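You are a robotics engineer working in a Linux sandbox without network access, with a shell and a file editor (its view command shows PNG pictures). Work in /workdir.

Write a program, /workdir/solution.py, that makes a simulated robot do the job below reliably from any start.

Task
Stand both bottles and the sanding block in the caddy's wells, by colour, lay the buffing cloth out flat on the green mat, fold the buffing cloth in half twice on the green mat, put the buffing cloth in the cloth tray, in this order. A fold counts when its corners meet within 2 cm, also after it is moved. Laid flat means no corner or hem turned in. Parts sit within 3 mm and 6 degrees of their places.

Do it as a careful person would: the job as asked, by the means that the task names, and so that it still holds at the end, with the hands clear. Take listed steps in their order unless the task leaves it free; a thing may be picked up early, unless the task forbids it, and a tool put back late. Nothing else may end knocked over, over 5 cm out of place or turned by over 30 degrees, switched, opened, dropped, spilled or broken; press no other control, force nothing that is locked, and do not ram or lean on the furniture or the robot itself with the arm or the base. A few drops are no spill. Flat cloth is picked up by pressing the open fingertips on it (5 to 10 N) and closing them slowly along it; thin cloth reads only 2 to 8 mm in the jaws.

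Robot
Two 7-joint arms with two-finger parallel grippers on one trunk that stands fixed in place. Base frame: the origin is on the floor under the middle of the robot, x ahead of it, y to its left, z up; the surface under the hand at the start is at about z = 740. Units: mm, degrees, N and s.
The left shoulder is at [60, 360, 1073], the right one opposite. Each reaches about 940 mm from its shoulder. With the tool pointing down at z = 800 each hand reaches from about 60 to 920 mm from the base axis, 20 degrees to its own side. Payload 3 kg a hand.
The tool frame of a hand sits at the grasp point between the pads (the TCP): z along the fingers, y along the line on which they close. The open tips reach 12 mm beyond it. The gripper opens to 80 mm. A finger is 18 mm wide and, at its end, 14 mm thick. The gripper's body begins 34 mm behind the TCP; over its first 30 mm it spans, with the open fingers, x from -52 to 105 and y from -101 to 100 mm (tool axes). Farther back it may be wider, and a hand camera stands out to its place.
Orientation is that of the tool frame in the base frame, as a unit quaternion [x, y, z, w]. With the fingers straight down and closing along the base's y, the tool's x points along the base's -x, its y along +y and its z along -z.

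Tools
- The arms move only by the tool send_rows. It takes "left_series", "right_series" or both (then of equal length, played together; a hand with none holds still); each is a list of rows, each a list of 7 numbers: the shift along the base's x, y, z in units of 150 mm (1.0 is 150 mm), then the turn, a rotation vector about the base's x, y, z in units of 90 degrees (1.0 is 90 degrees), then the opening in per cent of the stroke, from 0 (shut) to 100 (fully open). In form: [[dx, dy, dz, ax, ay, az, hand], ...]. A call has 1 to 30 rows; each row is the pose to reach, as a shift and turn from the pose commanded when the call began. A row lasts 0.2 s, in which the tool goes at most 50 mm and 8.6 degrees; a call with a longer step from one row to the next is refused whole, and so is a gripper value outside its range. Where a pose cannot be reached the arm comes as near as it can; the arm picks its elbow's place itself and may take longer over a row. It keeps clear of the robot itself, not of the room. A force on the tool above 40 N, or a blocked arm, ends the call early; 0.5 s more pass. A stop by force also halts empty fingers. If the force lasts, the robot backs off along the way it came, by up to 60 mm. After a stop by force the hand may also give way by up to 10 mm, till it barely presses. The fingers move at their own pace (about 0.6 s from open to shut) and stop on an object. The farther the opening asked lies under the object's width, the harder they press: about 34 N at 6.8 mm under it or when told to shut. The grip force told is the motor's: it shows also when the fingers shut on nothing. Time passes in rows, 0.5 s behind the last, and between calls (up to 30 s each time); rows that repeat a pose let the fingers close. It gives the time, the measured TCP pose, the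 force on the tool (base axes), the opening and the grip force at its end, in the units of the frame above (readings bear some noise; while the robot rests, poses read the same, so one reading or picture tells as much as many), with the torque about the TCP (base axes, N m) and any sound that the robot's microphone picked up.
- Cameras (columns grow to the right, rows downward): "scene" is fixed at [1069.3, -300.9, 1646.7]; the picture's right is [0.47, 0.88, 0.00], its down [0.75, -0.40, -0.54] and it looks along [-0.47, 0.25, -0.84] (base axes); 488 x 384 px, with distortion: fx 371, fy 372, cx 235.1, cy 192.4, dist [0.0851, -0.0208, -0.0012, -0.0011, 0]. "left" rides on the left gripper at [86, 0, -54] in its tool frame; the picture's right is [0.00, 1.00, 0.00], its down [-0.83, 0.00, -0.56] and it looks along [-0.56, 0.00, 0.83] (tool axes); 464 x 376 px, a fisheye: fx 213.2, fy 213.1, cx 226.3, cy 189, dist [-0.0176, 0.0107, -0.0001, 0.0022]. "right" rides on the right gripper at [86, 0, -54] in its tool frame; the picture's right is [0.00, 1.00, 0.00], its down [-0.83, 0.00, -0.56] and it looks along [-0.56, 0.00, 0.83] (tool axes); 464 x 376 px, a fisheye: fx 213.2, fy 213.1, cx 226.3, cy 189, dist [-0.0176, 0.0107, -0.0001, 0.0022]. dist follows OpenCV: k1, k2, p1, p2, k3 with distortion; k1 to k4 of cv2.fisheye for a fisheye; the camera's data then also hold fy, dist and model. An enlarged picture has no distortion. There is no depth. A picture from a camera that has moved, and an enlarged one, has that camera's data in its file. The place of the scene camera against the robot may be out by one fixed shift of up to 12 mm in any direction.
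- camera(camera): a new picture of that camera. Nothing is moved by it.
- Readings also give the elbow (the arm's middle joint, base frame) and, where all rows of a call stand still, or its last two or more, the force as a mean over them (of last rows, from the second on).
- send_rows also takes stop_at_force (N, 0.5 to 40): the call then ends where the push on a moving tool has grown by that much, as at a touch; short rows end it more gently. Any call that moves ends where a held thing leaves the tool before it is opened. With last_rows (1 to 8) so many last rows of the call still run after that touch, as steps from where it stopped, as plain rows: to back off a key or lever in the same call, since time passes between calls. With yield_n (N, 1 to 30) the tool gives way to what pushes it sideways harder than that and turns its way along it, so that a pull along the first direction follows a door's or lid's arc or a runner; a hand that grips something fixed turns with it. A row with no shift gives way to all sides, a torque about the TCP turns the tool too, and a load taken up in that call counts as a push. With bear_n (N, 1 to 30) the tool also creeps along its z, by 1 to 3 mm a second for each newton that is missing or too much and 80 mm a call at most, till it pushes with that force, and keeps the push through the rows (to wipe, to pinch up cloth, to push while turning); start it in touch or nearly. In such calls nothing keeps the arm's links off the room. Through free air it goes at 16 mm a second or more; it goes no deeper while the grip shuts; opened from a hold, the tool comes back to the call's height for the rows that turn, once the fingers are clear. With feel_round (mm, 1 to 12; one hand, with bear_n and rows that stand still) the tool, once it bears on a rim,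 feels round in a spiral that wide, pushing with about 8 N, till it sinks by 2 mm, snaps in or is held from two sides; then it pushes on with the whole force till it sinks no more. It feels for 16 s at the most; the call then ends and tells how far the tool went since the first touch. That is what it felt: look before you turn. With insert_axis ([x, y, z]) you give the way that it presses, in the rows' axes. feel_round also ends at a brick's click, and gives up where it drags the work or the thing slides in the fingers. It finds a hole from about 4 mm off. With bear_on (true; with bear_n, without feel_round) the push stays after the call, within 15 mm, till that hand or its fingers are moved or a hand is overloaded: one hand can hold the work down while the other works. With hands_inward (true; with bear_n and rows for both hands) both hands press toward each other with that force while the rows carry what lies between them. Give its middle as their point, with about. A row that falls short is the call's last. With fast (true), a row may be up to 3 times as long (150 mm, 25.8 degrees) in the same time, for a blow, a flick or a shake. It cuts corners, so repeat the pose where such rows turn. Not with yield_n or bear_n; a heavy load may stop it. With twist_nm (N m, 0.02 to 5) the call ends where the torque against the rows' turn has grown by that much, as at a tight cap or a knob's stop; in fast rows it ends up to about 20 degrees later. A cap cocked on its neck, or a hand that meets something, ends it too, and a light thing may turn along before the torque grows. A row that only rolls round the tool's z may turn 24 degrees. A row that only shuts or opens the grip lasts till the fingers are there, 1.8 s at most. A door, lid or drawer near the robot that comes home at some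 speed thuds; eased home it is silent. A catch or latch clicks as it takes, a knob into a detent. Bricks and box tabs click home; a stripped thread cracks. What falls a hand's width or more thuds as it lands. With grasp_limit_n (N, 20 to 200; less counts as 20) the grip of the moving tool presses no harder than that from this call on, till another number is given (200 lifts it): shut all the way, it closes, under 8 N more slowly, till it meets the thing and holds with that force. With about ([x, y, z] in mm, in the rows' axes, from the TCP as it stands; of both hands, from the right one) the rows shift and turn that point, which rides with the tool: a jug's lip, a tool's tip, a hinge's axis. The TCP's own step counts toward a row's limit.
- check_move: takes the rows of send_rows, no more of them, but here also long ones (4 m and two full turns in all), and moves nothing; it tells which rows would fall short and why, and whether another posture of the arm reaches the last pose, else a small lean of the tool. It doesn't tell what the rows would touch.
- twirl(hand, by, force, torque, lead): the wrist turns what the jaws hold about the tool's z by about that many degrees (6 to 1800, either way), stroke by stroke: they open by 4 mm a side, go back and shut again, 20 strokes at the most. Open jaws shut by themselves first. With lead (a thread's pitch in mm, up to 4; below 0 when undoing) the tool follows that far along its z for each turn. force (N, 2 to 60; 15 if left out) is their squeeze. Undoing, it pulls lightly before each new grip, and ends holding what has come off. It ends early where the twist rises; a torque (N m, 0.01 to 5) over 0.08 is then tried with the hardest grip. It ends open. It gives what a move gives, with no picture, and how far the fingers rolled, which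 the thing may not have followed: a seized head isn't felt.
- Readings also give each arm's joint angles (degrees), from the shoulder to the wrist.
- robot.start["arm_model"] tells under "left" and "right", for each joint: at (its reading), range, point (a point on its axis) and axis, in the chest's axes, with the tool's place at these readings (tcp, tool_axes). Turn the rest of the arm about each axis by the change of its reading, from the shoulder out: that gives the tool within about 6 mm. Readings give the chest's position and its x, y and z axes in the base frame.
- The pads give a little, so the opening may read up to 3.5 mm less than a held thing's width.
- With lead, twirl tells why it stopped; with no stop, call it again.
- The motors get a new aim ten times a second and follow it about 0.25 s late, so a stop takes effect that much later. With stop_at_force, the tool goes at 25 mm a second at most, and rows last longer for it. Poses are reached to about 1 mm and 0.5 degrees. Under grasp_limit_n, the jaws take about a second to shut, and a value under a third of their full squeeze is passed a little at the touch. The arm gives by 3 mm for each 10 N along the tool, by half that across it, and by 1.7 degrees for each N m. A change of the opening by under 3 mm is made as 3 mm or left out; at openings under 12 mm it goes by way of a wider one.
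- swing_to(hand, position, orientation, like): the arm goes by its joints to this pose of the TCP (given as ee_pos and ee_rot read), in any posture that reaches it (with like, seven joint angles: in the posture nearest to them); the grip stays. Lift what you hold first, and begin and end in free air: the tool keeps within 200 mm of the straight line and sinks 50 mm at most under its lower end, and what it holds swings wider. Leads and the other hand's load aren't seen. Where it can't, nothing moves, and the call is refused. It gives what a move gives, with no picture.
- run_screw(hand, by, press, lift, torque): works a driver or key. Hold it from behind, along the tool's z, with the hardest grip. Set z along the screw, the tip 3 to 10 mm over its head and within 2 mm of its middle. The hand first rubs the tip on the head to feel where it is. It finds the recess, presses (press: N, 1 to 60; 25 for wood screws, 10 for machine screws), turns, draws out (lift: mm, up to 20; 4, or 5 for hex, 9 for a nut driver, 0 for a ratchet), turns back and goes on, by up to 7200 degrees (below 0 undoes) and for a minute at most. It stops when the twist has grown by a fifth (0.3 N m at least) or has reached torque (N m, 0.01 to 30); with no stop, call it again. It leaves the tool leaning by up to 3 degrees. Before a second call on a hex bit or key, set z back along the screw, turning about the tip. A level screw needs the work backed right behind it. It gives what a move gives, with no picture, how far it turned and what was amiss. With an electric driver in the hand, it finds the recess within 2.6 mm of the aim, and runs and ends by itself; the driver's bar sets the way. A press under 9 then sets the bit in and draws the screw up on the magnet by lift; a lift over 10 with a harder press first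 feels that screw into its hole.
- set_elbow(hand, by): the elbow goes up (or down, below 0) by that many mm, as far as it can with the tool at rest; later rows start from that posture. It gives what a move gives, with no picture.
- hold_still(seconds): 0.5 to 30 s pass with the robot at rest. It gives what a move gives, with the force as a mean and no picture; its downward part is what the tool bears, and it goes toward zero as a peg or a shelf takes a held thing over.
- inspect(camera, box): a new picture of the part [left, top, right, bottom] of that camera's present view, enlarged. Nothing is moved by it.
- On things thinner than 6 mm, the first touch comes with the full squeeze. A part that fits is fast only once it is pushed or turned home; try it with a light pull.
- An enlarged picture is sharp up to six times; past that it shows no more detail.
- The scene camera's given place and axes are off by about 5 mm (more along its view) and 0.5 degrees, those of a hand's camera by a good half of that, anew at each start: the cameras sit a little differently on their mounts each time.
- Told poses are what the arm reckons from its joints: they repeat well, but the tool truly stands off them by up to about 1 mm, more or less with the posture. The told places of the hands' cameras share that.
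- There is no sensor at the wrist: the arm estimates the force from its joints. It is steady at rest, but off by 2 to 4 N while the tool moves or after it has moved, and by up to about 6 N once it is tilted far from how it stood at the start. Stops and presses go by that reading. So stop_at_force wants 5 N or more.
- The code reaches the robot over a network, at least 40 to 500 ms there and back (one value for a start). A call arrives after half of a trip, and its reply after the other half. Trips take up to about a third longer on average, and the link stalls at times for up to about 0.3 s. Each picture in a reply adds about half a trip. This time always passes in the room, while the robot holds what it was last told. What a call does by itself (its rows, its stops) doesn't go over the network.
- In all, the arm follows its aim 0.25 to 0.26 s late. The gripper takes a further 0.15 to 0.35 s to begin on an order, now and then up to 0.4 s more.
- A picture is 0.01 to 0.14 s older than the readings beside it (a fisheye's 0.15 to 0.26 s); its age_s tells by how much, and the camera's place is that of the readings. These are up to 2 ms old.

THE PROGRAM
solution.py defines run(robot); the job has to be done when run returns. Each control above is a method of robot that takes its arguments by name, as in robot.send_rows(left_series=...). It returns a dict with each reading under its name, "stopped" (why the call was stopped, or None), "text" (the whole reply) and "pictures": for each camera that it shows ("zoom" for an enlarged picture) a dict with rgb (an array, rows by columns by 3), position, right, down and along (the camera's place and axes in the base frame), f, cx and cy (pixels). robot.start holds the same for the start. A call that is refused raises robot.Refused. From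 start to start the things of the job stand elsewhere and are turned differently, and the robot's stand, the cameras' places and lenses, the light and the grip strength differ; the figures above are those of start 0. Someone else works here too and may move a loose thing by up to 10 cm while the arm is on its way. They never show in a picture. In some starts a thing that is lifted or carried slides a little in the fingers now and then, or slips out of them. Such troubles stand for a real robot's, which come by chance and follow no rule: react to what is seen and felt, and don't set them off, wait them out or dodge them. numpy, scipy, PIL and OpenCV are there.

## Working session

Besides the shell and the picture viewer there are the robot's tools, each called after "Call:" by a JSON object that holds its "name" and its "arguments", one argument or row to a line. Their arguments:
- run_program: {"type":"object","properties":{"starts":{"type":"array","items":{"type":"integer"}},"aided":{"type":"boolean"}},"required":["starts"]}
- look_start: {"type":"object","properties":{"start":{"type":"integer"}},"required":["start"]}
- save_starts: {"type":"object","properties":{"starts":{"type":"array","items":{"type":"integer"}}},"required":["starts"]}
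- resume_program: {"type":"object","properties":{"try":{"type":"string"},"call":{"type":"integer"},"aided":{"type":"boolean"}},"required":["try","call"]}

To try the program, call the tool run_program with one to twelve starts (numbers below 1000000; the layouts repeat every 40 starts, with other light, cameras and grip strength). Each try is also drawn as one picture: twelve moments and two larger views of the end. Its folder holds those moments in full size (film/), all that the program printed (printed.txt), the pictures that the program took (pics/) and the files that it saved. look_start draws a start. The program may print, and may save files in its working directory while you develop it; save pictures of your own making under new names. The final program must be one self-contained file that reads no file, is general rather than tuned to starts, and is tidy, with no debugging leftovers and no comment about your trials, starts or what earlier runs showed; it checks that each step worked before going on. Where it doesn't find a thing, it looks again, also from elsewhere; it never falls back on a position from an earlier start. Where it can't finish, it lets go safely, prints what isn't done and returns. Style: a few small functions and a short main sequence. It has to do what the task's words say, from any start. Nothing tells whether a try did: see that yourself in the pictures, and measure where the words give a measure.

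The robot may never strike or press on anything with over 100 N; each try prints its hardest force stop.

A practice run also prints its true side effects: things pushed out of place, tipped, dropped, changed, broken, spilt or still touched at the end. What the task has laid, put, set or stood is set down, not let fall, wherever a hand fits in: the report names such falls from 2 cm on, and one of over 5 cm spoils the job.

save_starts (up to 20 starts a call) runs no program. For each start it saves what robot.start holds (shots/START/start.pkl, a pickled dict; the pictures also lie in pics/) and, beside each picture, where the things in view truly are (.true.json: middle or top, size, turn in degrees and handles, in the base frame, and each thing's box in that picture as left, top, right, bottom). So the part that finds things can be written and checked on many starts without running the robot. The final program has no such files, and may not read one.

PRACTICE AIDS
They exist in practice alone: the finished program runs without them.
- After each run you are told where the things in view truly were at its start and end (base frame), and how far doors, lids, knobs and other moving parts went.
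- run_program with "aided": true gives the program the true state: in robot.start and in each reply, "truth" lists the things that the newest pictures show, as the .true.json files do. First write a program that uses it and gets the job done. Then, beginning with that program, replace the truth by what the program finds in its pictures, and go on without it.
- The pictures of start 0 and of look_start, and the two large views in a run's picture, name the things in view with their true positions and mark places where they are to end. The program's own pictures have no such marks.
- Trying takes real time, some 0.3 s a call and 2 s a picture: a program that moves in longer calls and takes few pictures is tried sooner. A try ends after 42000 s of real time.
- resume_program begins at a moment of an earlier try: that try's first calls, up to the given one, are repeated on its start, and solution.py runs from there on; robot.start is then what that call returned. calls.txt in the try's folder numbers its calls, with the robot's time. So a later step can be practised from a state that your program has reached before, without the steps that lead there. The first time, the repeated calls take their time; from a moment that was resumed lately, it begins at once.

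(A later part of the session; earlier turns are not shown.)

```bash
cd /workdir && cat src/g_fold.py src/d2_stack.py
```

```text
# ---------------------------------------------------------------- folding and stowing the cloth

FOLD_GAP, LANDING = 50.0, 33.0      # scoop for the first fold, and how far short of the lower hem it ends
END_GAP, END_DEPTH, END_LANDING = 45.0, 1.9, 44.0       # the same at the end of the once folded cloth
END_WIDTH = 100.0                                       # between the hands at that end
SPINE_GAP, SPINE_DEPTH = 44.0, 3.1                      # scoop at the second crease
NEST = 14.0                         # the inner layer gains this much in the second fold
SHORT = np.array([[10], [3], [0], [0]])                 # how far the four layers draw back on the way to the tray
SHEAR = np.array([[1], [0.7], [0.38], [0]])             # how far they follow a sliding finger that presses firmly,
BRUSH = np.array([[0.85], [0.33], [0.12], [0]])         # and one that barely touches


def seen_near(rig, hand, mat, xy):
    """The points of cloth round a place on the mat, from that place, as the camera of a holding hand shows them."""
    plan = Plan(picture(rig, hand), xy, 70, MAT + 3, 0.7)
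    mask = ndimage.binary_opening(cloth_mask(plan, mat), iterations=2)
    return plan.points[mask.ravel() & (mat.inset(plan.points[:, :2]) > -1), :2] - xy


def corner_near(rig, hand, mat, xy, back, out):
    """The corner of the lying cloth near a place, whose two edges face these ways."""
    points = seen_near(rig, hand, mat, xy)
    if len(points) < 500:
        return xy
    points = points[np.linalg.norm(points - points[np.argmax(points @ (out + back))], axis=1) < 30]
    return xy + np.percentile(points @ back, 98) * back + np.percentile(points @ out, 99) * out


def at_edge(spots, outline, inward, gap):
    """The poses of a scoop, each shifted to where the edge truly is in front of its fingers."""
    def shift(xy):
        points = outline[np.abs((outline - xy) @ left_of(inward)) < 13] - xy
        return min(points @ inward, default=SHY - gap) + gap - SHY

    return {h: changed(q, xy=q[:2] + shift(q[:2] + TIP * finger_way(q)[:2]) * inward) for h, q in spots.items()}


def smooth_corner(rig, corner, across, along):
    """Smooths a corner next to a grip: twice across the edge that was gripped, and once along it."""
    for inset in (13, 36):
        smooth(rig, corner + inset * along + 6 * across, across, END_DEPTH)
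    smooth(rig, corner + 6 * along + 18 * across, along, END_DEPTH)


def zigzag(start, angle, steps, obstacles=NOTHING):
    """Stations for a hem: so far beyond a start, and so high. The hands tilt along the hem where they lack room."""
    def station(run, z):
        return min((pair_poses(start + run * way(angle - 90), MAT + z, angle, WIDTH, tilt * way(angle))
                    for tilt in (0, 8, -8, 16, -16, 24, -24)), key=lambda poses: -min(5, room(poses, obstacles)))

    return [station(*step) for step in steps]


def reaching_pair(middle, z, angle):
    """Both hands one behind the other, tilted as far as the farther one needs it and lifted clear of the bench."""
    for tilt in range(0, 31, 2):
        poses = pair_poses(middle, z, angle, END_WIDTH, tilt * np.sign(way(angle)[0]) * way(angle))
        if all(stretch(h, q) < ARM_SPAN for h, q in poses.items()):
            break
    lift = max(0, 9 - min(map(body_height, poses.values())))
    return {h: changed(q, z=z + lift) for h, q in poses.items()}


def end_over_end(obstacles, a, b, outline=NOTHING[:0, :2]):
    """The cost, the poses to scoop and those to carry for the easiest way to lay corner a of the once folded cloth
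    onto corner b. Its open side runs between them and faces the robot."""
    def opened(spots):
        return {h: scooping(q, inward, END_DEPTH, END_GAP) for h, q in spots.items()}

    options, inward = [], unit(b - a)
    across = -left_of(inward) * np.sign(inward[1])
    for inset, (tilt, splay), near in itertools.product((30, 20), ((0, 22), (7, 22), (10, 19)), HANDS):
        start, angle = a + (inset + END_WIDTH / 2) * across, 90 + wrap(heading(-SIDE[near] * across) - 90)
        spots = pair_poses(start + (END_GAP - SHY) * inward, MAT + 17, angle, END_WIDTH, tilt * across, splay)
        path = [reaching_pair(start + run * inward - across, MAT + z, angle)
                for run, z in ((105, 88), (HALF, 108), (200, 96), (norm(b - a) - END_LANDING, 48))]
        cost = strain(opened(spots), obstacles, True) + strain(path[-1], obstacles, True)
        spots = at_edge(spots, outline, inward, END_GAP)
        spots[near][:2] -= 12 * inward
        cost += 20 * max(0, *(stretch(h, q) - ARM_SPAN - 10 for h, q in opened(spots).items()))
        options.append((cost + tilt + 10 * (22 - splay) + 10 * (30 - inset), spots, path))
    return min(options, key=first)


def place_for_folds(mat, obstacles, side):
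    """Where the open side of the once folded cloth is best laid, for its end on this side to be folded over:
    its middle and its angle."""
    def cost(start, angle):
        end = side * HALF * way(angle)
        return (sum(end_over_end(obstacles, start + error + end, start + error - end)[0] for error in ((10, -15), (10, 15)))
                + sum(strain(s, obstacles) for s in zigzag(start - end / 12, angle, [(210, 130), (LANDING, 22)]))
                + 6 * max(0, 20 + overhang(mat, start + HALF / 2 * way(angle - 90), angle, (CLOTH, HALF))))

    return min(((mat.at(u + 2.4 * turn, v), mat.angle + 90 + side * turn)
                for u in (-168, -181) for v in range(-40, 41, 16) for turn in range(0, 25, 6)), key=lambda place: cost(*place))


def lay_half_over(rig, mat, sheet, side, start, angle):
    """Lifts the flat cloth by its near hem, lays half of it away from the robot and the other half back on top,
    onto the lower corners as they are seen. Returns those corners."""
    (_, spots), middle = min(((hem_grasp(mat, rig.obstacles, m, unit(sheet.centre - m), WIDTH), m) for m in sheet.middles
                              if m[0] < sheet.centre[0] - 60), key=lambda o: o[0][0])
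    inward = unit(sheet.centre - middle)
    facing = heading(inward) + 90
    lift = zigzag(middle, facing, [(60, 150)]) + swing(middle + 90 * inward, facing, start - 66 * way(angle - 90), angle, MAT + 315, WIDTH)
    require(spots and scoop(rig, at_edge(spots, sheet.outline, inward, FOLD_GAP), inward, HEM_DEPTH, FOLD_GAP) and carry(rig, lift, hold=5)
            and carry(rig, zigzag(start, angle, ((-66, 270), (210, 130), (170, 108), (120, 78))), step=22, hold=1), 'the first fold was not made')
    for steps in ([(LANDING + 30, 62)], [(LANDING + 12, 38), (LANDING, 22)]):
        left, right = (corner_near(rig, h, mat, start + SIDE[h] * HALF * way(angle), way(angle + 90), SIDE[h] * way(angle))
                       for h in HANDS)
        log('  corners', left.round(), right.round(), ((left + right) / 2 - start).round())
        start, angle = (left + right) / 2 - side * 6 * way(angle), heading(left - right)
        require(carry(rig, zigzag(start, angle, steps, rig.obstacles), step=15, hold=1), 'the first fold was not made')
    let_go(rig, HANDS)
    for end in (1, -1):
        smooth_corner(rig, start + end * HALF * way(angle), way(angle - 90), -end * way(angle))
    return left, right


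def take_end(rig, spots, near, inward):
    """Grips both layers at an end by their faces. The hand at the crease goes first and raises the edge for the other one.
    If that one gets a single layer only, the end is laid back."""
    far = OTHER[near]
    raised = {far: changed(spots[far], xy=spots[far][:2] + 12 * inward + 13 * unit((spots[near] - spots[far])[:2]), z=MAT + 52),
              near: changed(spots[near], xy=spots[near][:2] + 20 * inward, z=MAT + 42)}
    depths = pin(rig, spots, inward, END_DEPTH, END_GAP)
    if not depths:
        return False
    if all(gather(rig, {h: spots[h]}, inward, depths, END_GAP) and carry(rig, [{h: q}], step=10, exact=True)
           for h, q in raised.items()) and rig.opening(near) > 2.15:
        return True
    log('RESULT dropped end', rig.opening(near), rig.opening(far))
    if holds(rig, [far]):
        rig.move({h: [changed(q, xy=q[:2] - 22 * inward, z=q[2] + 4)] for h, q in spots.items()}, step=10, exact=True)
    return False


def lay_end_over(rig, strip, a, b):
    """Lays the end of the once folded cloth that has corner a onto the one with corner b.
    The opening hands go on forward as far as there is room, so that the gripped edge does not fall back."""
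    inward, (_, spots, path) = unit(b - a), end_over_end(rig.obstacles, a, b, strip.outline)
    near = min(HANDS, key=lambda h: norm(spots[h][:2] - a))
    if not take_end(rig, spots, near, inward):
        return False
    dbg_end(rig, near, inward, 'shut')
    if not carry(rig, path[:2], step=18, hold=1, exact=True):
        return False
    dbg_end(rig, near, inward, 'up')
    if not carry(rig, path[2:], step=18, hold=1, exact=True):
        return False
    onward = next((run for run in range(30, 0, -5) if room(path[-1], rig.obstacles - [*run * inward, 0]) > 6), 0)
    log('RESULT fold2', near, 0, rig.opening(near), rig.opening(OTHER[near]), onward, '@', rig.robot.calls)
    rig.grip(HANDS, [16, 30])
    rig.move({h: [changed(q, xy=q[:2] + onward * inward, z=q[2] + up, gap=30) for up in (5, 90)] for h, q in path[-1].items()}, step=10)
    return True


def spine_of(square, lead):
    """The middle of the second crease, which faces about this way, and the way that it faces."""
    middles = np.roll(square.middles, -np.argmax(square.middles @ lead), axis=0)
    return middles[0], unit(middles[0] - middles[2] + left_of(middles[3] - middles[1]))


def draw_into_tray(rig, hand, tray, square, lead):
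    """Takes the folded cloth by its second crease, which faces this way, and draws it over the rim into the tray.
    The grip is well away from the open side, where it would pull the layers apart."""
    middle, lead = spine_of(square, lead)
    middle, into = middle - SIDE[hand] * 28 * left_of(lead), SIDE[hand] * tray.axes[1]
    spots = at_edge({hand: pose(middle, MAT + 17, yaw_for(hand, middle, heading(lead) + 90, 180), gap=0)}, square.outline, -lead, SPINE_GAP)
    q = spots[hand]
    path = [changed(q, z=830)] + [changed(q, xy=tray.at(u, SIDE[hand] * v), z=z, yaw=q[3] + wrap(heading(into) - heading(lead)))
                                  for u, v, z in ((-8, -110, 830), (22, 15, 830), (31, 48, 800), (36, 68, TRAY_FLOOR + 20))]
    if not scoop(rig, spots, -lead, SPINE_DEPTH, SPINE_GAP):
        return False
    dbg_end(rig, hand, -lead, 'spine')
    if not carry(rig, [{hand: p} for p in path], step=15, hold=1):
        return False
    dbg_end(rig, hand, -into, 'laid')
    let_go(rig, [hand])
    return True


def folded_shape(rig, mat, xy, long):
    """The sides of the folded cloth round a place, which must be half as wide as the cloth and this long."""
    view = see_cloth(rig, mat, xy, long / 2 + 62)
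    dbg(rig, 's', view)
    quad = Quad(view.outline)
    log('RESULT shape', np.round(quad.spans), round(quad.blunt), round(quad.ragged), 'call', rig.robot.calls)
    require(quad.matches(HALF + 5, long, 32), 'the cloth is not folded in half')
    return quad


def match_pairs(rig, strip, corners):
    """Slides the upper corners of the once folded cloth onto the lower ones; the first one stays short by what it will
    gain in the second fold. Returns guesses at the two corners of each end."""
    aims = np.array([(NEST - 1, 6), (5, 0)]) @ [unit(corners[1] - corners[0]), unit(strip.middles[3] - strip.centre)]
    ends, unsure = [scattered([*corner, MAT], 0, 5) for corner in corners], {0, 1}
    for attempt, k in itertools.product(range(4), (1, 0)):
        if k in unsure:
            inward = strip.inward(corners[k])
            stack = Stack(rig, corners[k], inward, MAT)
            ends[k] = stack.sift(scattered(ends[k], 0, 1.5), SHEAR[::3])
            dbg_stack(rig, stack, ends[k])
            shift = (ends[k][:, 1].mean(0) - stack.top)[:2] + aims[k]
            if attempt == 3 or norm(shift) < 5 + 1.5 * attempt:
                require(norm(shift) < 10 + rig.slack and apart(ends[k][..., :2]).mean() < 20, 'the corners of the first fold do not meet')
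                require(not stack.tucked or rig.slack > 3, 'a corner of the first fold is tucked under')
                unsure.remove(k)
            else:
                nudge(rig, stack.top[:2] + 22 * inward, inward, MAT, shift)
                unsure |= {1 - k} if norm(shift) > 17 else set()
    return ends


def best_strokes(guesses, inward):
    """The firm stroke, and the light one after it, that bring the corners closest together: how wide apart they would be,
    and the two strokes. Going there and back round the closed corner moves the middle layers alone."""
    def outcome(firm, light):
        gap = apart(guesses + SHEAR * firm + BRUSH * light).clip(11).mean()
        return gap + 0.13 * norm(firm + BRUSH[0] * light) + 0.06 * norm(light) + 0.4 * light.any(), gap, firm, light

    strokes = [s for s in np.mgrid[-30:31:2.5, -30:31:2.5, :1].reshape(3, -1).T if norm(s) < 31]
    returns = np.outer((0, 14, -14, 22, -22, 30, -30), [*left_of(inward), 0])
    pairs = [*itertools.product(strokes, returns), *itertools.product(returns[:1], strokes)]
    return min(itertools.starmap(outcome, pairs), key=first)[1:]


def match_stack(rig, square, guesses, floor, limit):
    """Slides the upper layers at the open corner onto the lower ones, and on the mat first sweeps down a top layer that
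    stands up or has fallen back. Takes and returns guesses at the four corners."""
    for attempt in range(8):
        corner = guesses[:, 3, :2].mean(0)
        inward = square.inward(corner)
        stack = Stack(rig, corner, inward, floor)
        guesses = stack.sift(scattered(guesses, 0, 3, 2, 1.2), SHEAR)
        dbg_stack(rig, stack, guesses)
        gap, firm, light = best_strokes(guesses[:150], inward)
        if floor == MAT and attempt < 2 and stack.neat < 0.8 + 0.04 * attempt:
            log('RESULT WOULD sweep2')
            for inset in (62, 0):
                smooth(rig, corner + inset * inward, inward, END_DEPTH)
        elif floor == MAT and not attempt and stack.tip[2] > 14:
            log('RESULT WOULD sweep')
            smooth(rig, stack.top[:2], inward, END_DEPTH)
        elif attempt == 7 or np.percentile(apart(guesses), 80) < min(15 + 1.5 * attempt, 18.5) or gap > apart(guesses[:150]).mean() - 0.7:
            break
        elif light.any():
            log('RESULT WOULD ratchet', round(norm(firm)), round(norm(light)))
            nudge(rig, stack.top[:2] + (26 + norm(firm) / 3) * inward - firm[:2] / 2, inward, floor, firm[:2], light[:2])
            guesses = guesses + SHEAR * firm + BRUSH * light
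        else:
            nudge(rig, stack.top[:2] + 24 * inward, inward, floor, 1.15 * firm[:2] - inward)
    require(stack.neat > 0.88 - 0.006 * (limit - 18.5 + rig.slack), 'a corner of the cloth is turned in')
    require(np.median(apart(guesses)) < limit + rig.slack / 4, 'the corners of the folded cloth do not meet')
    return guesses


def stacked(ends, ahead):
    """Guesses at the four corners once the first end is folded this way onto the other."""
    guesses, offset = ends[1][:, [1, 1, 0, 1]], 0.8 * (ends[0][:, 0] - ends[0][:, 1])
    guesses[:, 1] += offset + np.outer(NEST + 2 - 2 * offset @ ahead, ahead)
    return scattered(guesses, 0, 7, 2.5, 1)


def fold_again(rig, mat, a, b):
    """Folds the cloth in half once more, the end at corner a onto that at corner b.
    Returns its sides, the way that the new crease faces, and guesses at the corners."""
    for _ in range(3):
        ends = match_pairs(rig, folded_shape(rig, mat, mat.at(-70, 0), CLOTH), (a, b))
        a, b = (guesses[:, 1, :2].mean(0) for guesses in ends)
        strip = folded_shape(rig, mat, mat.at(-70, 0), CLOTH)
        if lay_end_over(rig, strip, a, b):
            square = folded_shape(rig, mat, strip.centre + (b - a) / 4, HALF + 5)
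            return square, unit(a - b), match_stack(rig, square, stacked(ends, np.array([*unit(b - a), 0])), MAT, 21)
        let_go(rig, HANDS)
    raise Failed('the second fold was not made')


def stow(rig, mat, tray, square, lead, guesses):
    """Puts the folded cloth in the tray, and sets its corners right again. The lower ones keep their place against the crease."""
    hand = 'left' if mat.local(tray.centre)[1] > 0 else 'right'
    for _ in range(3):
        square = folded_shape(rig, mat, square.centre, HALF + 5)
        if draw_into_tray(rig, hand, tray, square, lead):
            stowed = folded_shape(rig, mat, tray.centre, HALF + 5)
            log('RESULT in tray', (tray.local(stowed.centre) * [1, SIDE[hand]]).round(), round(tray.inset(stowed.outline).min()), round(SIDE[hand] * wrap(heading(stowed.middles[0] - stowed.middles[2]) - tray.angle, 90)))
            require(tray.inset(stowed.outline).min() > -6, 'the cloth does not lie in the tray')
            (old, faced), (new, faces) = spine_of(square, lead), spine_of(stowed, SIDE[hand] * tray.axes[1])
            moved = put((guesses + SHORT * [*faced, 0] - [*old, MAT]).reshape(-1, 3),
                        [*(new - 4 * faces), TRAY_FLOOR, heading(faces) - heading(faced)]).reshape(guesses.shape)
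            return match_stack(rig, stowed, scattered(scattered(moved, 5), 0, 4, 2, 0), TRAY_FLOOR, 18.5)
        put_down(rig, mat)
    raise Failed('the cloth was not put in the tray')


# ---------------------------------------------------------------- seeing the layers at a corner

ACROSS, OUT = np.arange(-55, 55, 0.5), np.arange(-85, 30, 0.5)[:, None]     # columns and rows of a corner's map
RANDOM = np.random.default_rng(0)


def follow_hems(gain):
    """For each cell, the score of the best path that slopes down to it from the first column, and its last step."""
    steps = np.arange(-2, 7)[:, None]
    cost = np.where(steps < 1, 0.28, 0.02) * (steps - 1) ** 2
    scores, taken = [np.zeros(len(gain))], []
    for column in gain.T:
        options = np.pad(scores[-1], 6)[np.arange(len(gain)) + 6 - steps] - 0.03 * cost
        scores.append(0.03 * column + 0.97 * options.max(0))
        taken.append(steps[options.argmax(0), 0])
    return np.array(scores[1:]).T, np.array(taken).T


def trace_corner(hems, weight):
    """The innermost two hems that meet in a corner: how well they do so, and how far out they lie in each column."""
    passed = ndimage.shift(np.cumsum(np.clip(2 * hems - 0.6, 0, 1), axis=0), (5, 0), order=0)
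    gain = weight * hems * (0.6 + 0.4 * np.exp(-passed / 1.5))
    left, right = follow_hems(gain), [m[:, ::-1] for m in follow_hems(gain[:, ::-1])]
    score = np.sqrt(left[0].clip(0) * right[0].clip(0))
    cell = np.unravel_index(score.argmax(), score.shape)
    rows = np.full(gain.shape[1], cell[0])
    for (_, taken), onward, end in ((left, -1, 0), (right, 1, len(rows) - 1)):
        for k in range(cell[1], end, onward):
            rows[k + onward] = np.clip(rows[k] - taken[rows[k], k], 0, len(gain) - 1)
    return score[cell], ndimage.gaussian_filter1d(OUT[rows, 0], 2)


class CornerView:
    """A slanting picture of a corner, laid onto the floor: the hem of the top layer, which is a step from lit cloth
    down into shade, the rim of all layers, and the hems between. In a steeper picture the top hem lies farther out."""

    def __init__(self, cam, origin, axes, flatter=None):
        self.eye = (cam['position'] - origin) @ axes.T
        places = origin + ACROSS[:, None] * axes[0] + OUT[..., None] * axes[1]
        uv = project(cam, places.reshape(-1, 3)).astype(np.float32).reshape(len(OUT), -1, 2)
        red, green, blue = cv2.split(cv2.remap(cam['rgb'].astype(np.float32), uv, None, cv2.INTER_LINEAR,
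                                               borderMode=cv2.BORDER_REPLICATE))
        light = np.log(0.6 * red + 0.4 * green + 12)
        light -= cv2.GaussianBlur(light, (0, 0), 4) / 2
        down, aside = (ndimage.gaussian_filter(light, 0.8, order) for order in ((1, 0), (0, 1)))
        steps = np.hypot(1.4 * down, aside) * (down < 0.3 * np.abs(aside))
        steps *= ndimage.maximum_filter1d((red > 1.22 * green) & (red > 1.5 * blue), 7, axis=0)
        gain, weight = (40 * (OUT > flatter.hem - 3), np.interp(OUT - flatter.hem, (4, 28), (1, 0))) if flatter else (25, 1)
        self.neat, self.hem = trace_corner(np.clip(gain * steps - 0.3, 0, 1), weight)
        bare = (cv2.GaussianBlur(red - np.maximum(green, blue), (0, 0), 0.8) < 0) & (OUT > self.hem - 3)
        self.rim = np.where(bare.any(0), OUT[bare.argmax(0), 0], 1000)
        self.between = (steps == ndimage.maximum_filter1d(steps, 5, axis=0)) & (steps > 0.03) & (OUT > self.hem + 3) & (OUT < self.rim - 1)

    def bluntness(self, across):
        """How far the top hem stays from the square corner round its tip."""
        left, right = ((self.hem + sense * ACROSS)[np.abs(ACROSS - across) < 26].max() for sense in (-1, 1))
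        return np.hypot(ACROSS - (right - left) / 2, self.hem - (left + right) / 2).min()

    def seeming(self, points):
        """Where points above the floor show in the map."""
        return self.eye[:2] + (points[..., :2] - self.eye[:2]) * self.eye[2] / (self.eye[2] - points[..., 2:])

    def misfit(self, lower):
        """How badly each guess at the corners below the top layer explains the rim and the hems within it."""
        k, tips = np.flatnonzero(np.abs(ACROSS - np.clip(lower[..., 0].mean(), -40, 40)) < 28)[::4], self.seeming(lower)
        edges = np.maximum(np.maximum.accumulate(tips[..., 1:] - np.abs(ACROSS[k] - tips[..., :1]), axis=1), self.hem[k])
        rows, columns = np.nonzero(self.between[:, k])
        misses = np.c_[edges[:, -1] + 0.8 - self.rim[k], np.abs(edges[..., columns] - OUT[rows, 0]).min(1).clip(0, 6)]
        return np.log1p(misses ** 2 / 4).sum(1) / len(k)


def look_at_corner(rig, corner, inward, slant):
    """An enlarged picture of a corner of the folded cloth from outside it, at a slant that shows its layers."""
    hand, xy = nearer_hand(corner), corner + 30 * inward
    q = view_pose([*xy, MAT], 320, yaw_for(hand, xy, heading(inward)), slant=slant)
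    make_way(rig, hand)
    rig.move({hand: [changed(rig.aim[hand], z=max(rig.aim[hand][2], 930)), changed(q, z=max(q[2], 930)), q]}, hold=1)
    return picture(rig, hand, put(box_body(120, 120, 0, 20), [*xy, MAT, heading(inward) + 45]))


class Stack:
    """A corner of the cloth as two pictures show it, which tell where the tip of its top layer is and how high."""

    def __init__(self, rig, corner, inward, floor):
        self.origin, self.axes = np.array([*corner, floor]), np.array([[*left_of(inward), 0], [*-inward, 0], [0, 0, 1]])
        cams = [look_at_corner(rig, corner, inward, slant) for slant in (30, 48)]
        flat = CornerView(cams[1], self.origin, self.axes)
        steep = CornerView(cams[0], self.origin, self.axes, flat)
        hem = np.c_[ACROSS, steep.hem, 0 * ACROSS]
        rays = hem + (steep.eye - hem) * np.arange(2, 35, 0.5)[:, None, None] / steep.eye[2]
        seen = flat.seeming(rays)
        hem = rays[np.abs(seen[..., 1] - np.interp(seen[..., 0], ACROSS, flat.hem)).argmin(0), range(len(hem))] - [0, 0, 2]
        self.tip = hem[ndimage.gaussian_filter1d(hem @ [0, 1, 0.2], 5).argmax()]
        self.views, self.neat, self.top = (flat, steep), flat.neat, self.origin + self.tip @ self.axes
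        self.tucked = self.tip[2] < 11 and min(view.bluntness(self.tip[0]) for view in self.views) > 11
        self.dbg = cams  # DBG

    def sift(self, guesses, shear):
        """Takes many guesses at the corners of all layers, the top one first. Moves that one to where it is seen,
        and the others by these shares along with it; keeps the guesses that fit the pictures."""
        local = (guesses - self.origin) @ self.axes.T
        local += RANDOM.normal(shear, shear * (1 - shear) / 2, (*local.shape[:2], 1)) * (self.tip - local[:, :1])
        local[:, 1:, 2] = -np.sort(-RANDOM.uniform(0, self.tip[2] + 3, local[:, 1:, 2].shape))
        local[:, -1, 2] = 1 + RANDOM.exponential(1, len(local))
        weights = np.exp(-5 * sum(view.misfit(local[:, 1:]) for view in self.views))
        return self.origin + RANDOM.choice(local, len(local), p=weights / weights.sum()) @ self.axes


def scattered(guesses, *spreads):
    """Guesses at corners, each moved at random by about its spread; with one spread, they move together."""
    shape = (8000, len(spreads), 1)
    return guesses + RANDOM.normal(size=(*shape[:2], 3)) * np.c_[list(spreads)] * RANDOM.choice([0.8, 0.8, 0.8, 1.8], shape)


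def apart(guesses):
    """The widest distance between two corners in each guess."""
    return np.linalg.norm(guesses[:, :, None] - guesses[:, None], axis=3).max((1, 2))
```

```bash
cd /workdir && cat dev/q.py | head -120; cat dev/r.sh; for d in runs/198_*; do echo $d $(tail -1 $d/calls.txt | cut -c1-60) $(stat -c %y $d/calls.txt | cut -c12-19); done
```

```text
def begin(robot,m=None):
    robot=Spy(robot); rig=Rig(robot); robot.rig=rig
    t=truth(robot.start,'green mat'); mat=Rect(t['top'],wrap(t['yaw'],90),MAT_SIZE); rig.mat_dbg=(mat.centre,mat.angle,mat.size)
    t=truth(robot.start,'cloth tray','top'); rig.tray=Rect(t['top'],t['yaw'],(210,210)); robot.keep(robot.start); rig.obstacles=fake_obstacles(rig,mat,rig.tray)
    return rig,mat
def fake_obstacles(rig,mat,tray):
    T=rig.robot.T; parts=make_parts(); sd=-np.sign(mat.local(tray.centre)[1]); caddy=np.array([*mat.at(-70*sd,270*sd),BENCH,mat.angle+90+90*sd])
    P=[put(p.shape.skin,p.seat(caddy)) for p in parts]+[put(p.shape.skin,[*T[p.name]['centre'][:2],BENCH,T[p.name]['yaw']]) for p in parts if p.name in T]
    P.append([[*tray.at(*p),TRAY_RIM] for t in np.linspace(-105,105,15) for e in (-105,105) for p in ((t,e),(e,t))])
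    return np.vstack(P)
def state(rig,mat,name,xy=None,half=200):
    v=see_cloth(rig,mat,mat.at(-50,0) if xy is None else xy,half); dbg(rig,name,v); return Quad(v.outline)
def dbg_side(rig,xy,half=90):
    hand=nearer_hand(xy); _n[0]+=1; cv2.imwrite(f'd{_n[0]:02d}_s.png',picture(rig,hand,put(box_body(2*half,2*half,0,25),[*xy,MAT,0]))['rgb'][::-1,::-1,::-1])
def stack(rig,e,o):
    C=corners(rig)[rig.order]; return ' '.join(f'{(c-C[0])[:2]@e:.0f},{(c-C[0])[:2]@o:.0f},{c[2]-C[0][2]:.0f}' for c in C[1:])+f' => {spread_of(rig)}'
def dbg_stack(rig,S,G):
    cams,corner,inward,floor=S.dbg,S.origin[:2],-S.axes[1,:2],S.origin[2]
    _n[0]+=1; C=corners(rig); side=rig.side; e,o=(way(heading(-inward)+s*side*45) for s in (1,-1))
    near=np.linalg.norm(C[:,:2]-corner,axis=1)<130; kind='tray' if floor>MAT else 'square' if near.sum()>2 else 'strip'
    if kind=='strip':
        e,o=(e,o) if o[0]<e[0] else (-o,e); top=list(rig.top); low=[i for i in range(4) if i not in top]; f=lambda i:C[i,:2]@e
        rig.order=[max(low,key=f),max(top,key=f),min(top,key=f),min(low,key=f)]
    O=rig.order; ids=O if kind!='strip' else O[:2] if near[O[0]] else O[:1:-1]; base=C[ids[0]]
    F=lambda c:f'{(c-base)[:2]@e:.0f},{(c-base)[:2]@o:.0f},{c[2]-base[2]:.0f}'
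    pickle.dump(dict(cams=cams,cam=cams[1],c=corner,inward=inward,C=C,order=O,ids=ids,floor=floor,e=e,o=o),open(f'c{_n[0]:03d}_{kind}.pkl','wb'))
    E=np.linalg.norm(G.mean(0)-C[list(ids)][::-1],axis=1); err=''.join(f' e{n}{v:.0f}' for n,v in zip('tshb' if len(E)>2 else 'tb',E) if v>7)
    log('RESULT',kind+('' if kind!='strip' else 'B' if ids[0]==O[0] else 'A'),' '.join(F(C[i]) for i in ids[1:])+(' =%d/%d~%.0f'%(*spread_of(rig),np.median(apart(G))) if kind!='strip' else '')+(f' n{100*S.neat:.0f}' if S.neat<(0.93 if kind!='strip' else 0.85) else '')+err,'@',rig.robot.calls)
def cycle(rig,mat,tray,sheet):
    side=rig.side=int(np.sign(mat.local(tray.centre)[1])); rig.top=np.argsort(corners(rig)[:,0])[:2]
    ends=fold_once(rig,mat,sheet,side); rig.open_corner=ends[1][0,:2]
    square,lead=fold_again(rig,mat,ends); rig.open_corner=tray.at(-70,-70*side)
    stow(rig,mat,tray,square,lead); log('RESULT DONE',spread_of(rig))
BUDGET=3400
class TimeUp(Failed): pass
def dbg_flat(rig,mat,sheet,side):
    rig.side=side; rig.top=np.argsort(corners(rig)[:,:2]@(sheet.middles[1]-sheet.middles[3]))[:2]
    log('RESULT flat',np.round(sheet.spans),round(sheet.blunt),round(sheet.ragged),rig.truth_cloth['lies_open'],rig.truth_cloth['top_z'],'call',rig.robot.calls,'real',round(time.time()-_T0))
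def dbg_done(rig):
    log('RESULT DONE',spread_of(rig),'real',round(time.time()-_T0))
def dbg_failed(rig,problem):
    log('RESULT FAILED',problem,'real',round(time.time()-_T0))
    if time.time()-_T0>BUDGET: raise Failed('time')
def dbg_ridge(rig,mat,strip,away): log('RESULT ridge @',rig.robot.calls)
def dbg_clamp(rig,away):
    snap(rig,min(HANDS,key=lambda h:rig.pos(h)[:2]@away),'clamp',45); log('RESULT clamp',[rig.opening(h) for h in HANDS],'@',rig.robot.calls)
def dbg_round(rig):
    if time.time()-_T0>BUDGET+900: raise Failed('time')
def dbg_smooth(rig,view,quad):
    if view is not rig.__dict__.get('seen_view'): rig.seen_view=view; log('RESULT smooth',len(rolled_edges(view,quad)),f'curl {view.curls().max():.2f} area {view.area/CLOTH**2:.3f}',round(quad.blunt),round(quad.ragged),rig.truth_cloth['lies_open'],rig.truth_cloth['top_z'],f'd{_n[0]}','@',rig.robot.calls)
def dbg_end(rig,hand,e,name):
    snap(rig,hand,name,70); o=left_of(e)*np.sign(e[1]); log('RESULT',name,stack(rig,e,o).split(' =>')[0]+('' if name not in('spine','laid') else f' w{rig.opening(hand)}'))
def dbg_tips(rig,view,tips):
    _n[0]+=1; p=view.plan; im=p.rgb[:,:,::-1].copy(); px=lambda k:tuple(((np.array(k[:2])-p.origin)/p.grain).astype(int).tolist())
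    for i,c in zip(rig.order,((0,0,255),(0,255,255),(255,128,0),(255,0,255))): cv2.circle(im,px(corners(rig)[i]),2,c,1)
    for t in tips: cv2.drawMarker(im,px(t),(255,255,255),0,5)
    cv2.imwrite(f'd{_n[0]:02d}_tips.png',im[50:-50,50:-50])
def dbg_think(rig,c,shift):
    C=corners(rig)[rig.order[::-1]]; E=(c-C)[:,:2]; E=E-np.median(E,0)
    log('RESULT think',f'{apart(c[:,:2]):.0f}/{apart(c):.0f}',' '.join(f'e{"tshb"[i]}{norm(E[i]):.0f}' for i in range(4) if norm(E[i])>6))
def dbg_look(rig,e,name):
    rig.robot.camera(camera='scene'); o=left_of(e)*np.sign(e[1]); log('RESULT',name,stack(rig,e,o).split(' =>')[0])
def dbg_curl(rig,S):
    _n[0]+=1; C=corners(rig); k=np.linalg.norm(C-S.origin,axis=1).argmin()
    pickle.dump(dict(cams=S.dbg,c=S.origin[:2],inward=-S.axes[1,:2],C=C,ids=[k],floor=MAT),open(f'k{_n[0]:03d}_flat.pkl','wb'))
    log('RESULT curl',f'{k}:{C[k,2]-743:.0f}~{S.curl:.0f}','@',rig.robot.calls)
#!/bin/bash
for d in runs/$1_start*; do echo -n "== ${d#*start} $(grep -c '  -> ' $d/log.txt)r "; grep -E 'RESULT (flat|curl|WOULD|strip|fold2|dropped|square|think|tray|FAILED|DONE)' $d/log.txt | sed -e 's/RESULT //' -e 's/ | given.*//' -e 's/flat.* \(0\.[0-9]*\|1\.0\) .* call \([0-9]*\).*/F\1/' -e 's/strip//; s/curl //; s/dropped [^ ]*/D/; s/the corners of the folded cloth are//' -e 's/square/SQ/' -e 's/^tray/T/' -e 's/think /~/' -e 's/fold2 [a-z]* [0-9]*/f/; s/ @.*//' -e 's/ real.*//' | cut -c1-70 | tr '\n' ';' | sed -e 's/ *;/;/g; s/;~/~/g'; echo; done
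runs/198_start166 630 1524.0 s send_rows 00:00:00
runs/198_start168 362 733.2 s swing_to 00:00:00
runs/198_start172 497 1073.0 s send_rows 00:00:00
runs/198_start176 341 759.7 s send_rows 00:00:00
runs/198_start201 356 747.1 s send_rows 00:00:00
runs/198_start203 1275 2887.6 s send_rows 00:00:00
runs/198_start204 691 1689.3 s send_rows 00:00:00
runs/198_start205 825 1959.8 s send_rows 00:00:00
runs/198_start209 1345 3297.7 s send_rows 00:00:00
runs/198_start210 667 1704.2 s send_rows 00:00:00
runs/198_start211 332 730.4 s send_rows 00:00:00
runs/198_start215 748 1590.2 s swing_to 00:00:00
```

```bash
cd /workdir && cat src/b_see.py src/d1_clothsee.py
```

```text
# ---------------------------------------------------------------- cameras

def project(cam, points):
    d = np.atleast_2d(np.asarray(points, float)) - cam['position']
    x, y, z = d @ cam['right'], d @ cam['down'], d @ cam['along']
    k = cam.get('dist')
    if k is not None and cam.get('model') == 'fisheye':
        r = np.hypot(x, y) + 1e-9
        t = np.arctan2(r, z)
        scale = t * np.polyval([k[3], k[2], k[1], k[0], 1], t * t) / r
        a, b = x * scale, y * scale
    else:
        a, b = x / np.maximum(z, 1), y / np.maximum(z, 1)
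        if k is not None:
            r2 = np.minimum(a * a + b * b, 2.0)
            scale = np.polyval([k[4], k[1], k[0], 1], r2)
            a, b = (a * scale + 2 * k[2] * a * b + k[3] * (r2 + 2 * a * a),
                    b * scale + k[2] * (r2 + 2 * b * b) + 2 * k[3] * a * b)
    return np.stack([cam['f'] * a + cam['cx'], cam.get('fy', cam['f']) * b + cam['cy']], 1)


def turned(cam, turn, position):
    return dict(cam, position=position, **{a: turn.apply(np.array(cam[a])) for a in ('right', 'down', 'along')})


def remounted(cam, mount):
    """A hand's camera shifted (mm) and turned (degrees) in the tool's axes."""
    shift, turn = cam['tool'].apply(np.reshape(mount, (2, 3)))
    return turned(cam, Rot.from_rotvec(turn, degrees=True), cam['position'] + shift)


def picture(rig, hand, points=None):
    """A picture of a hand's camera; with points, an enlarged one of the part that holds them."""
    if points is None:
        cam = rig.robot.camera(camera=hand)['pictures'][hand]
    else:
        start = rig.robot.start
        whole = turned(start['pictures'][hand], rig.rot(hand) * Rot.from_quat(start[hand + '_ee_rot']).inv(),
                       rig.pos(hand) + rig.rot(hand).apply(LENS))
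        size, uv = np.array(whole['rgb'].shape[1::-1]), project(whole, points)
        low, high = np.clip(uv.min(0), 0, size - 24), np.clip(uv.max(0) + 1, 24, size)
        box = [int(v) for v in (*low, *np.maximum(high, low + 24))]
        cam = rig.robot.inspect(camera=hand, box=box)['pictures']['zoom']
    return remounted(dict(cam, tool=rig.rot(hand)), rig.mount[hand])


def view_pose(target, distance, yaw, lean=(0, 0), slant=18):
    """A pose from which the hand's camera sees the target at this slant against the fingers."""
    q = pose((0, 0), 0, yaw, lean)
    sight = np.array([-np.sin(np.radians(slant)), 0, np.cos(np.radians(slant))])
    q[:3] = np.asarray(target) - tool_rot(q).apply(LENS + distance * sight)
    return q


def hsv(rgb):
    """Hue in degrees, saturation and value from 0 to 1."""
    return cv2.split(cv2.cvtColor(rgb.astype(np.float32) / 255, cv2.COLOR_RGB2HSV))


class Plan:
    """A picture laid onto a level plane: a square map round a point."""

    def __init__(self, cam, centre, half, z, grain=1.0):
        self.cam, self.grain, self.origin = cam, grain, np.asarray(centre[:2], float) - half
        steps = np.arange(0, 2 * half, grain)
        self.x, self.y = np.meshgrid(self.origin[0] + steps, self.origin[1] + steps)
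        self.points = np.stack([self.x.ravel(), self.y.ravel(), np.full(self.x.size, z)], 1)
        uv = project(cam, self.points).astype(np.float32).reshape(*self.x.shape, 2)
        height, width = cam['rgb'].shape[:2]
        self.seen = (uv[..., 0] >= 0) & (uv[..., 0] <= width - 1) & (uv[..., 1] >= 0) & (uv[..., 1] <= height - 1)
        self.rgb = cv2.remap(cam['rgb'], uv, None, cv2.INTER_LINEAR)

    def place(self, pixels):
        return self.origin + np.asarray(pixels, float).reshape(-1, 2) * self.grain

    def sample(self, image, xy):
        return ndimage.map_coordinates(image, ((np.atleast_2d(xy) - self.origin) / self.grain).T[::-1],
                                       order=1, mode='nearest')


# ---------------------------------------------------------------- finding rigid things

def box_body(length, width, low, high):
    return np.array([[a * length / 2, b * width / 2, z] for a in (-1, 1) for b in (-1, 1) for z in (low, high)])


def round_body(diameter, low, high):
    return np.array([[*way(a) * diameter / 2, z] for a in range(0, 360, 10) for z in (low, high)])


def put(body, place):
    """A body's points at a place: x, y, z and the turn about the vertical."""
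    c, s = way(place[3])
    return body @ np.array([[c, s, 0], [-s, c, 0], [0, 0, 1]]) + place[:3]


def colour_mask(rgb, colour):
    hue, sat, val = hsv(cv2.GaussianBlur(rgb, (0, 0), 0.6))
    if colour == 'dark':
        return (val < 0.16) | ((val < 0.68) & (sat < np.maximum(0.2, 0.75 - 1.2 * val)))
    if colour == 'yellow':      # pale in the light, a deep brown in the shade
        return (hue > np.minimum(16 + 28 * val, 33)) & (hue < 70) & (sat > np.clip(1.5 - hue / 50, 0.35, 0.72)) & (val > 0.1)
    middle, spread, least = {'green': (135, 45, 0.25), 'blue': (215, 25, 0.3), 'red': (356, 19.5, 0.45)}[colour]
    return (np.abs(wrap(hue - middle)) < spread) & (sat > least) & (val > 0.08)


def find_edges(cam, mask, body, place, reach, count=64):
    """Follows a convex body's silhouette and finds the border of its colour within reach (mm) of it.
    Returns the body's points, and for each the line in the picture that it should fall on, scaled to mm."""
    uv = project(cam, put(body, place))
    hull = cv2.convexHull(uv.astype(np.float32), returnPoints=False)[:, 0]
    hull = np.r_[hull, hull[0]]
    sides = np.diff(uv[hull], axis=0)
    run = np.r_[0, np.cumsum(np.linalg.norm(sides, axis=1))]
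    marks = (np.arange(count) + 0.5) * run[-1] / count
    own = np.stack([np.interp(marks, run, c) for c in body[hull].T], 1)
    normal = sides[np.searchsorted(run, marks) - 1][:, ::-1] * [1, -1]
    normal /= np.linalg.norm(normal, axis=1, keepdims=True)
    scale = norm(put(body, place).mean(0) - cam['position']) / cam['f']
    steps = np.arange(-reach / scale - 2, reach / scale + 2, 0.5)
    between = steps[:-1] + 0.25
    start = project(cam, put(own, place))
    lines = (start[:, None] + steps[:, None] * normal[:, None]).astype(np.float32)
    inside = cv2.remap(mask.astype(np.float32), lines, None, cv2.INTER_LINEAR, borderMode=cv2.BORDER_REPLICATE) > 0.5
    border = inside[:, :-1] & ~inside[:, 1:] & (np.abs(between) <= reach / scale)
    nearest = between[np.where(border, np.abs(between), np.inf).argmin(1)]
    shades = cv2.remap(cam['rgb'].astype(np.float32), lines, None, cv2.INTER_LINEAR)
    weight = ((np.diff(shades, axis=1) ** 2).sum(2) + 1e-6) * (np.abs(between - nearest[:, None]) <= 1.5)
    offset = (normal * start).sum(1) + weight @ between / weight.sum(1)
    found = border.any(1)
    return own[found], scale * normal[found], scale * offset[found]


def fit(views, place, reaches=(12, 6, 3), with_mount=False):
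    """Fits bodies that share one place to pictures, if asked together with the camera's mount.
    views: (camera, mask, body). Returns the place, the share of the silhouettes found there, and the mount."""
    views = [(cam, ndimage.binary_fill_holes(mask), body) for cam, mask, body in views]
    trust = np.array([1e-3, 1e-3, 1e-2, 0.5, 0.5, 0.5, 5, 5, 5])[:9 if with_mount else 3]

    def unpack(x):
        cams = [remounted(cam, x[3:]) if with_mount else cam for cam, _, _ in views]
        return np.asarray(place, float) + [x[0], x[1], 0, x[2]], cams

    def misfit(x):
        at, cams = unpack(x)
        return np.concatenate([(project(cam, put(own, at)) * normal).sum(1) - offset
                               for cam, (own, normal, offset) in zip(cams, edges)])

    x = np.zeros(len(trust))
    for reach in reaches:
        at, cams = unpack(x)
        edges = [find_edges(cam, mask, body, at, reach) for cam, (_, mask, body) in zip(cams, views)]
        x = optimize.least_squares(lambda x: np.r_[trust * x, np.arctan(misfit(x) * 2 / reach) * reach / 2],
                                   x, max_nfev=20).x
    at, cams = unpack(x)
    tolerance = max(1.5, 1.3 * norm(at[:3] - cams[0]['position']) / cams[0]['f'])
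    return at, (np.abs(misfit(x)) < tolerance).sum() / (64 * len(views)), x[3:]


def find_sheet(cams, colour, size, z):
    """A rectangular patch of one colour and about this size, from the camera that is nearest to it."""
    found = []
    for cam in cams:
        plan = Plan(cam, (680, 0), 800, z, 2.5)
        mask = ndimage.binary_opening(colour_mask(plan.rgb, colour), iterations=3)
        for contour in cv2.findContours(mask.astype(np.uint8), cv2.RETR_EXTERNAL, cv2.CHAIN_APPROX_SIMPLE)[0]:
            points = plan.place(contour).astype(np.float32)
            centre, sides, angle = cv2.minAreaRect(points)
            if max(abs(s / size - 1) for s in sides) < 0.14 and cv2.contourArea(points) > 0.6 * size ** 2:
                found.append((norm(centre - cam['position'][:2]), Rect(centre, angle, sides)))
    return min(found, key=lambda f: f[0])[1] if found else None


def survey(rig, last_tray=None):
    """Finds the mat and the tray from high above. A tray that the cloth hides is taken to stand where it was last seen."""
    mat = tray = None
    for x, y in ((520, 330), (610, 240), (450, 390)):
        rig.move({h: [changed(rig.aim[h], z=CLEAR), pose((x, SIDE[h] * y), CLEAR)] for h in HANDS}, hold=1)
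        cams = [picture(rig, h) for h in HANDS]
        mat = mat or find_sheet(cams, 'green', 380, MAT)
        tray = tray or find_sheet(cams, 'blue', TRAY_SIZE, TRAY_RIM - 6)
        if last_tray or (mat and tray):
            return mat, tray or last_tray
    raise Failed('the tray was not found' if mat else 'the mat was not found')


# ---------------------------------------------------------------- seeing the cloth

def cloth_mask(plan, mat):
    """The largest orange patch of a map; on the mat, all that is not green belongs to it."""
    hue, sat, val = hsv(cv2.GaussianBlur(plan.rgb, (0, 0), 0.7))
    hue = np.where((val > 0.97) & (hue > 30), np.maximum(hue - 14, 30), hue)      # clipped red looks yellower
    orange = np.where((hue > 8) & (hue < 40) & (val > 0.08) & plan.seen, sat - 0.015 * (hue - 30), 0)
    labels, count = ndimage.label(ndimage.binary_closing(ndimage.binary_opening(orange > 0.62, iterations=2), iterations=5))
    if not count:
        return labels > 0
    core = labels == 1 + np.argmax(np.bincount(labels.ravel())[1:])
    inset = mat.inset(plan.points[:, :2]).reshape(hue.shape)
    green = ndimage.binary_opening((hue > 90) & (hue < 190) & (sat > 0.25) & (inset > -12))
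    on_mat = np.zeros(hue.shape, np.uint8)
    if green.any():
        cv2.fillConvexPoly(on_mat, cv2.convexHull(cv2.findNonZero(green.astype(np.uint8))), 1)
    on_mat = ndimage.binary_erosion(on_mat, iterations=2) | (inset > 10)
    pale = on_mat & ((hue < 70) | (hue > 340)) & (val > 0.12) & (sat > 0.12) & plan.seen
    return ndimage.binary_fill_holes(ndimage.binary_dilation(core, iterations=40, mask=pale | (orange > 0.56)))


def outline_of(plan, mask):
    """The mask's border, anticlockwise, a point every millimetre."""
    found = cv2.findContours(mask.astype(np.uint8), cv2.RETR_EXTERNAL, cv2.CHAIN_APPROX_NONE)[0]
    points = ndimage.gaussian_filter1d(plan.place(max(found, key=len)), 1.5, axis=0, mode='wrap')
    if cv2.contourArea(points.astype(np.float32), True) < 0:
        points = points[::-1]
    points = np.vstack([points, points[:1]])
    run = np.r_[0, np.cumsum(np.linalg.norm(np.diff(points, axis=0), axis=1))]
    return np.stack([np.interp(np.arange(0, run[-1]), run, c) for c in points.T], 1)


def fit_line(points):
    middle = points.mean(0)
    direction = np.linalg.svd(points - middle, full_matrices=False)[2][0]
    return middle, direction * np.sign(direction @ (points[-1] - points[0]))


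def straight_run(points, slack=3.5):
    """How many of the points, from the first on, lie along one line."""
    count = 25
    while count + 5 < len(points):
        middle, direction = fit_line(points[6:count + 5])
        if np.abs((points[6:count + 5] - middle) @ left_of(direction)).max() > slack + count / 100:
            break
        count += 5
    return count


class Corner:
    """A convex point of the outline, with the two edges that leave it."""

    def __init__(self, view, index, sharpness):
        ring = np.roll(view.outline, -index, axis=0)
        self.tip, self.sharpness = ring[0], sharpness
        self.sides = (ring, np.roll(ring[::-1], 1, axis=0))
        self.lengths = [straight_run(side[:340]) for side in self.sides]
        self.ways = [fit_line(side[6:min(n, 70)])[1] for side, n in zip(self.sides, self.lengths)]
        self.angle = (heading(self.ways[1]) - heading(self.ways[0])) % 360
        self.inward = unit(self.ways[0] + self.ways[1])
        self.lights = [np.roll(view.light, -index)[::sign] for sign in (1, -1)]
        self.light = [light[8:max(n - 15, 25)].mean() for light, n in zip(self.lights, self.lengths)]
        self.doubt = min(60, 2 * max(0, abs(self.angle - 90) - 6, sharpness - 105) + 600 * max(0, 0.92 - min(self.light)))


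class ClothView:
    """The cloth as seen from above."""

    def __init__(self, plan, mat):
        self.plan, self.mask = plan, cloth_mask(plan, mat)
        self.area = self.mask.sum() * plan.grain ** 2
        if self.area < 3000:
            raise Failed('the cloth is not in view')
        self.centre = np.array([plan.x[self.mask].mean(), plan.y[self.mask].mean()])
        self.outline = outline_of(plan, self.mask)
        self.whole = ndimage.binary_erosion(plan.seen, iterations=8)[self.mask].all()
        ahead, behind = (np.roll(self.outline, n, axis=0) - self.outline for n in (-14, 14))
        chord = ahead - behind
        self.normal = chord[:, ::-1] * [1, -1] / np.linalg.norm(chord, axis=1, keepdims=True)
        value = cv2.GaussianBlur(plan.rgb[..., 1].astype(np.float32), (0, 0), 1.5)
        near, far = (plan.sample(value, self.outline + d * self.normal) for d in (6, 22))
        self.light = np.clip(near / np.maximum(far, 1), 0, 1.02)
        angle = np.degrees(np.arctan2(behind[:, 1], behind[:, 0]) - np.arctan2(ahead[:, 1], ahead[:, 0])) % 360
        sharp = (angle == ndimage.minimum_filter1d(angle, 25, mode='wrap')) & (angle < 145)
        self.corners = [Corner(self, i, angle[i]) for i in np.flatnonzero(sharp)]

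    def curls(self):
        """How unevenly the cloth is lit just inside each point of its outline, as it is where a hem rolls up."""
        green, inner = self.plan.rgb[..., 1], ndimage.binary_erosion(self.mask, iterations=3).astype(np.float32)
        fine, broad = (cv2.GaussianBlur(green * inner, (0, 0), s) / (cv2.GaussianBlur(inner, (0, 0), s) + 1e-6) for s in (2, 25))
        band = np.array([self.plan.sample(fine / (broad + 1), self.outline - d * self.normal) for d in range(4, 23, 3)])
        return ndimage.uniform_filter1d(np.maximum(band.max(0), 1) - band.min(0), 11, mode='wrap')


class Quad:
    """Four straight sides fitted to an outline; the corners run anticlockwise from the near right one."""

    def __init__(self, outline):
        box = Rect(*np.array(cv2.minAreaRect(outline.astype(np.float32)), object)[[0, 2, 1]])
        corners = np.array([box.at(*(box.size / 2 * s)) for s in ((-1, -1), (1, -1), (1, 1), (-1, 1))])
        normals, offsets = [], []
        for a, b in zip(corners, np.roll(corners, -1, axis=0)):
            along, across = (outline - (a + b) / 2) @ unit(b - a), (outline - a) @ left_of(unit(b - a))
            near = outline[(np.abs(along) < 0.36 * norm(b - a)) & (across < 35)]
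            point, direction = fit_line(near if len(near) > 0.4 * norm(b - a) else np.array([a, b]))
            normals.append(left_of(direction))
            offsets.append(left_of(direction) @ point)
        self.corners = np.array([np.linalg.lstsq([normals[i - 1], normals[i]], [offsets[i - 1], offsets[i]])[0]
                                 for i in range(4)])
        self.outline, self.centre = outline, self.corners.mean(0)
        self.middles = (self.corners + np.roll(self.corners, -1, axis=0)) / 2
        self.spans = sorted(np.linalg.norm(self.middles[:2] - self.middles[2:], axis=1))
        self.blunt = max(np.linalg.norm(outline - c, axis=1).min() for c in self.corners)
        self.ragged = max(abs(cv2.pointPolygonTest(self.corners.astype(np.float32), p, True)) for p in outline[::3])
        log('  quad', self.corners.round().astype(int).tolist(), np.round(self.spans), round(self.blunt, 1), round(self.ragged, 1))

    def inward(self, xy):
        """The way into the cloth from the corner that is nearest to a point."""
        corners = np.roll(self.corners, -np.linalg.norm(self.corners - xy, axis=1).argmin(), axis=0)
        return unit(unit(corners[1] - corners[0]) + unit(corners[3] - corners[0]))

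    def matches(self, short, long, slack):
        return max(*np.abs(np.subtract(self.spans, (short, long))), self.blunt, self.ragged) < slack


def look_down(rig, hand, xy, half, turn=0, height=1.9):
    """An enlarged picture of the bench round a point, taken from above."""
    out = outward(hand, xy)
    for lean in range(-12, 40, 4):
        q = view_pose([*xy, MAT], max(height * half, 320), heading(out) - SIDE[hand] * turn, (lean + turn / 5) * out)
        if stretch(hand, q) < ARM_SPAN:
            break
    make_way(rig, hand)
    rig.move({hand: [changed(rig.aim[hand], z=max(rig.aim[hand][2], 950)), q]}, hold=1)
    rig.settle(hand)
    return picture(rig, hand, put(box_body(2 * half, 2 * half, 0, 0), [*xy, MAT, q[3]]))


def measure_mat(rig, hand, mat):
    """Views the mat from three sides, which also tells how the camera sits on the hand."""
    cams = [look_down(rig, hand, mat.centre, 260, *view) for view in ((150, 1.7), (75, 1.3), (0, 1.9))]
    views = [(cam, colour_mask(cam['rgb'], 'green'), box_body(*MAT_SIZE, 0, MAT - BENCH)) for cam in cams]
    place, share, mount = fit(views, [*mat.centre, BENCH, mat.angle], (16, 8, 4, 2), with_mount=True)
    log('mat', hand, place.round(1).tolist(), round(share, 2), mount.round(2).tolist())
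    if share < 0.5:
        return mat
    rig.mount[hand] += mount
    return Rect(place, place[3], MAT_SIZE)


def see_cloth(rig, mat, xy, half=235):
    return ClothView(Plan(look_down(rig, nearer_hand(xy), xy, half), xy, half + 40, MAT + 2), mat)


def find_cloth(rig, mat, tray):
    """A view of the whole cloth; it is looked for on the mat first, then round it."""
    for xy in (mat.at(-30, 0), tray.centre, mat.at(-230, 0), 2 * mat.centre - tray.centre, mat.at(150, 0)):
        try:
            view = see_cloth(rig, mat, xy)
            return view if view.whole else see_cloth(rig, mat, view.centre, 270)
        except Failed:
            continue
    raise Failed('the cloth was not found')
```

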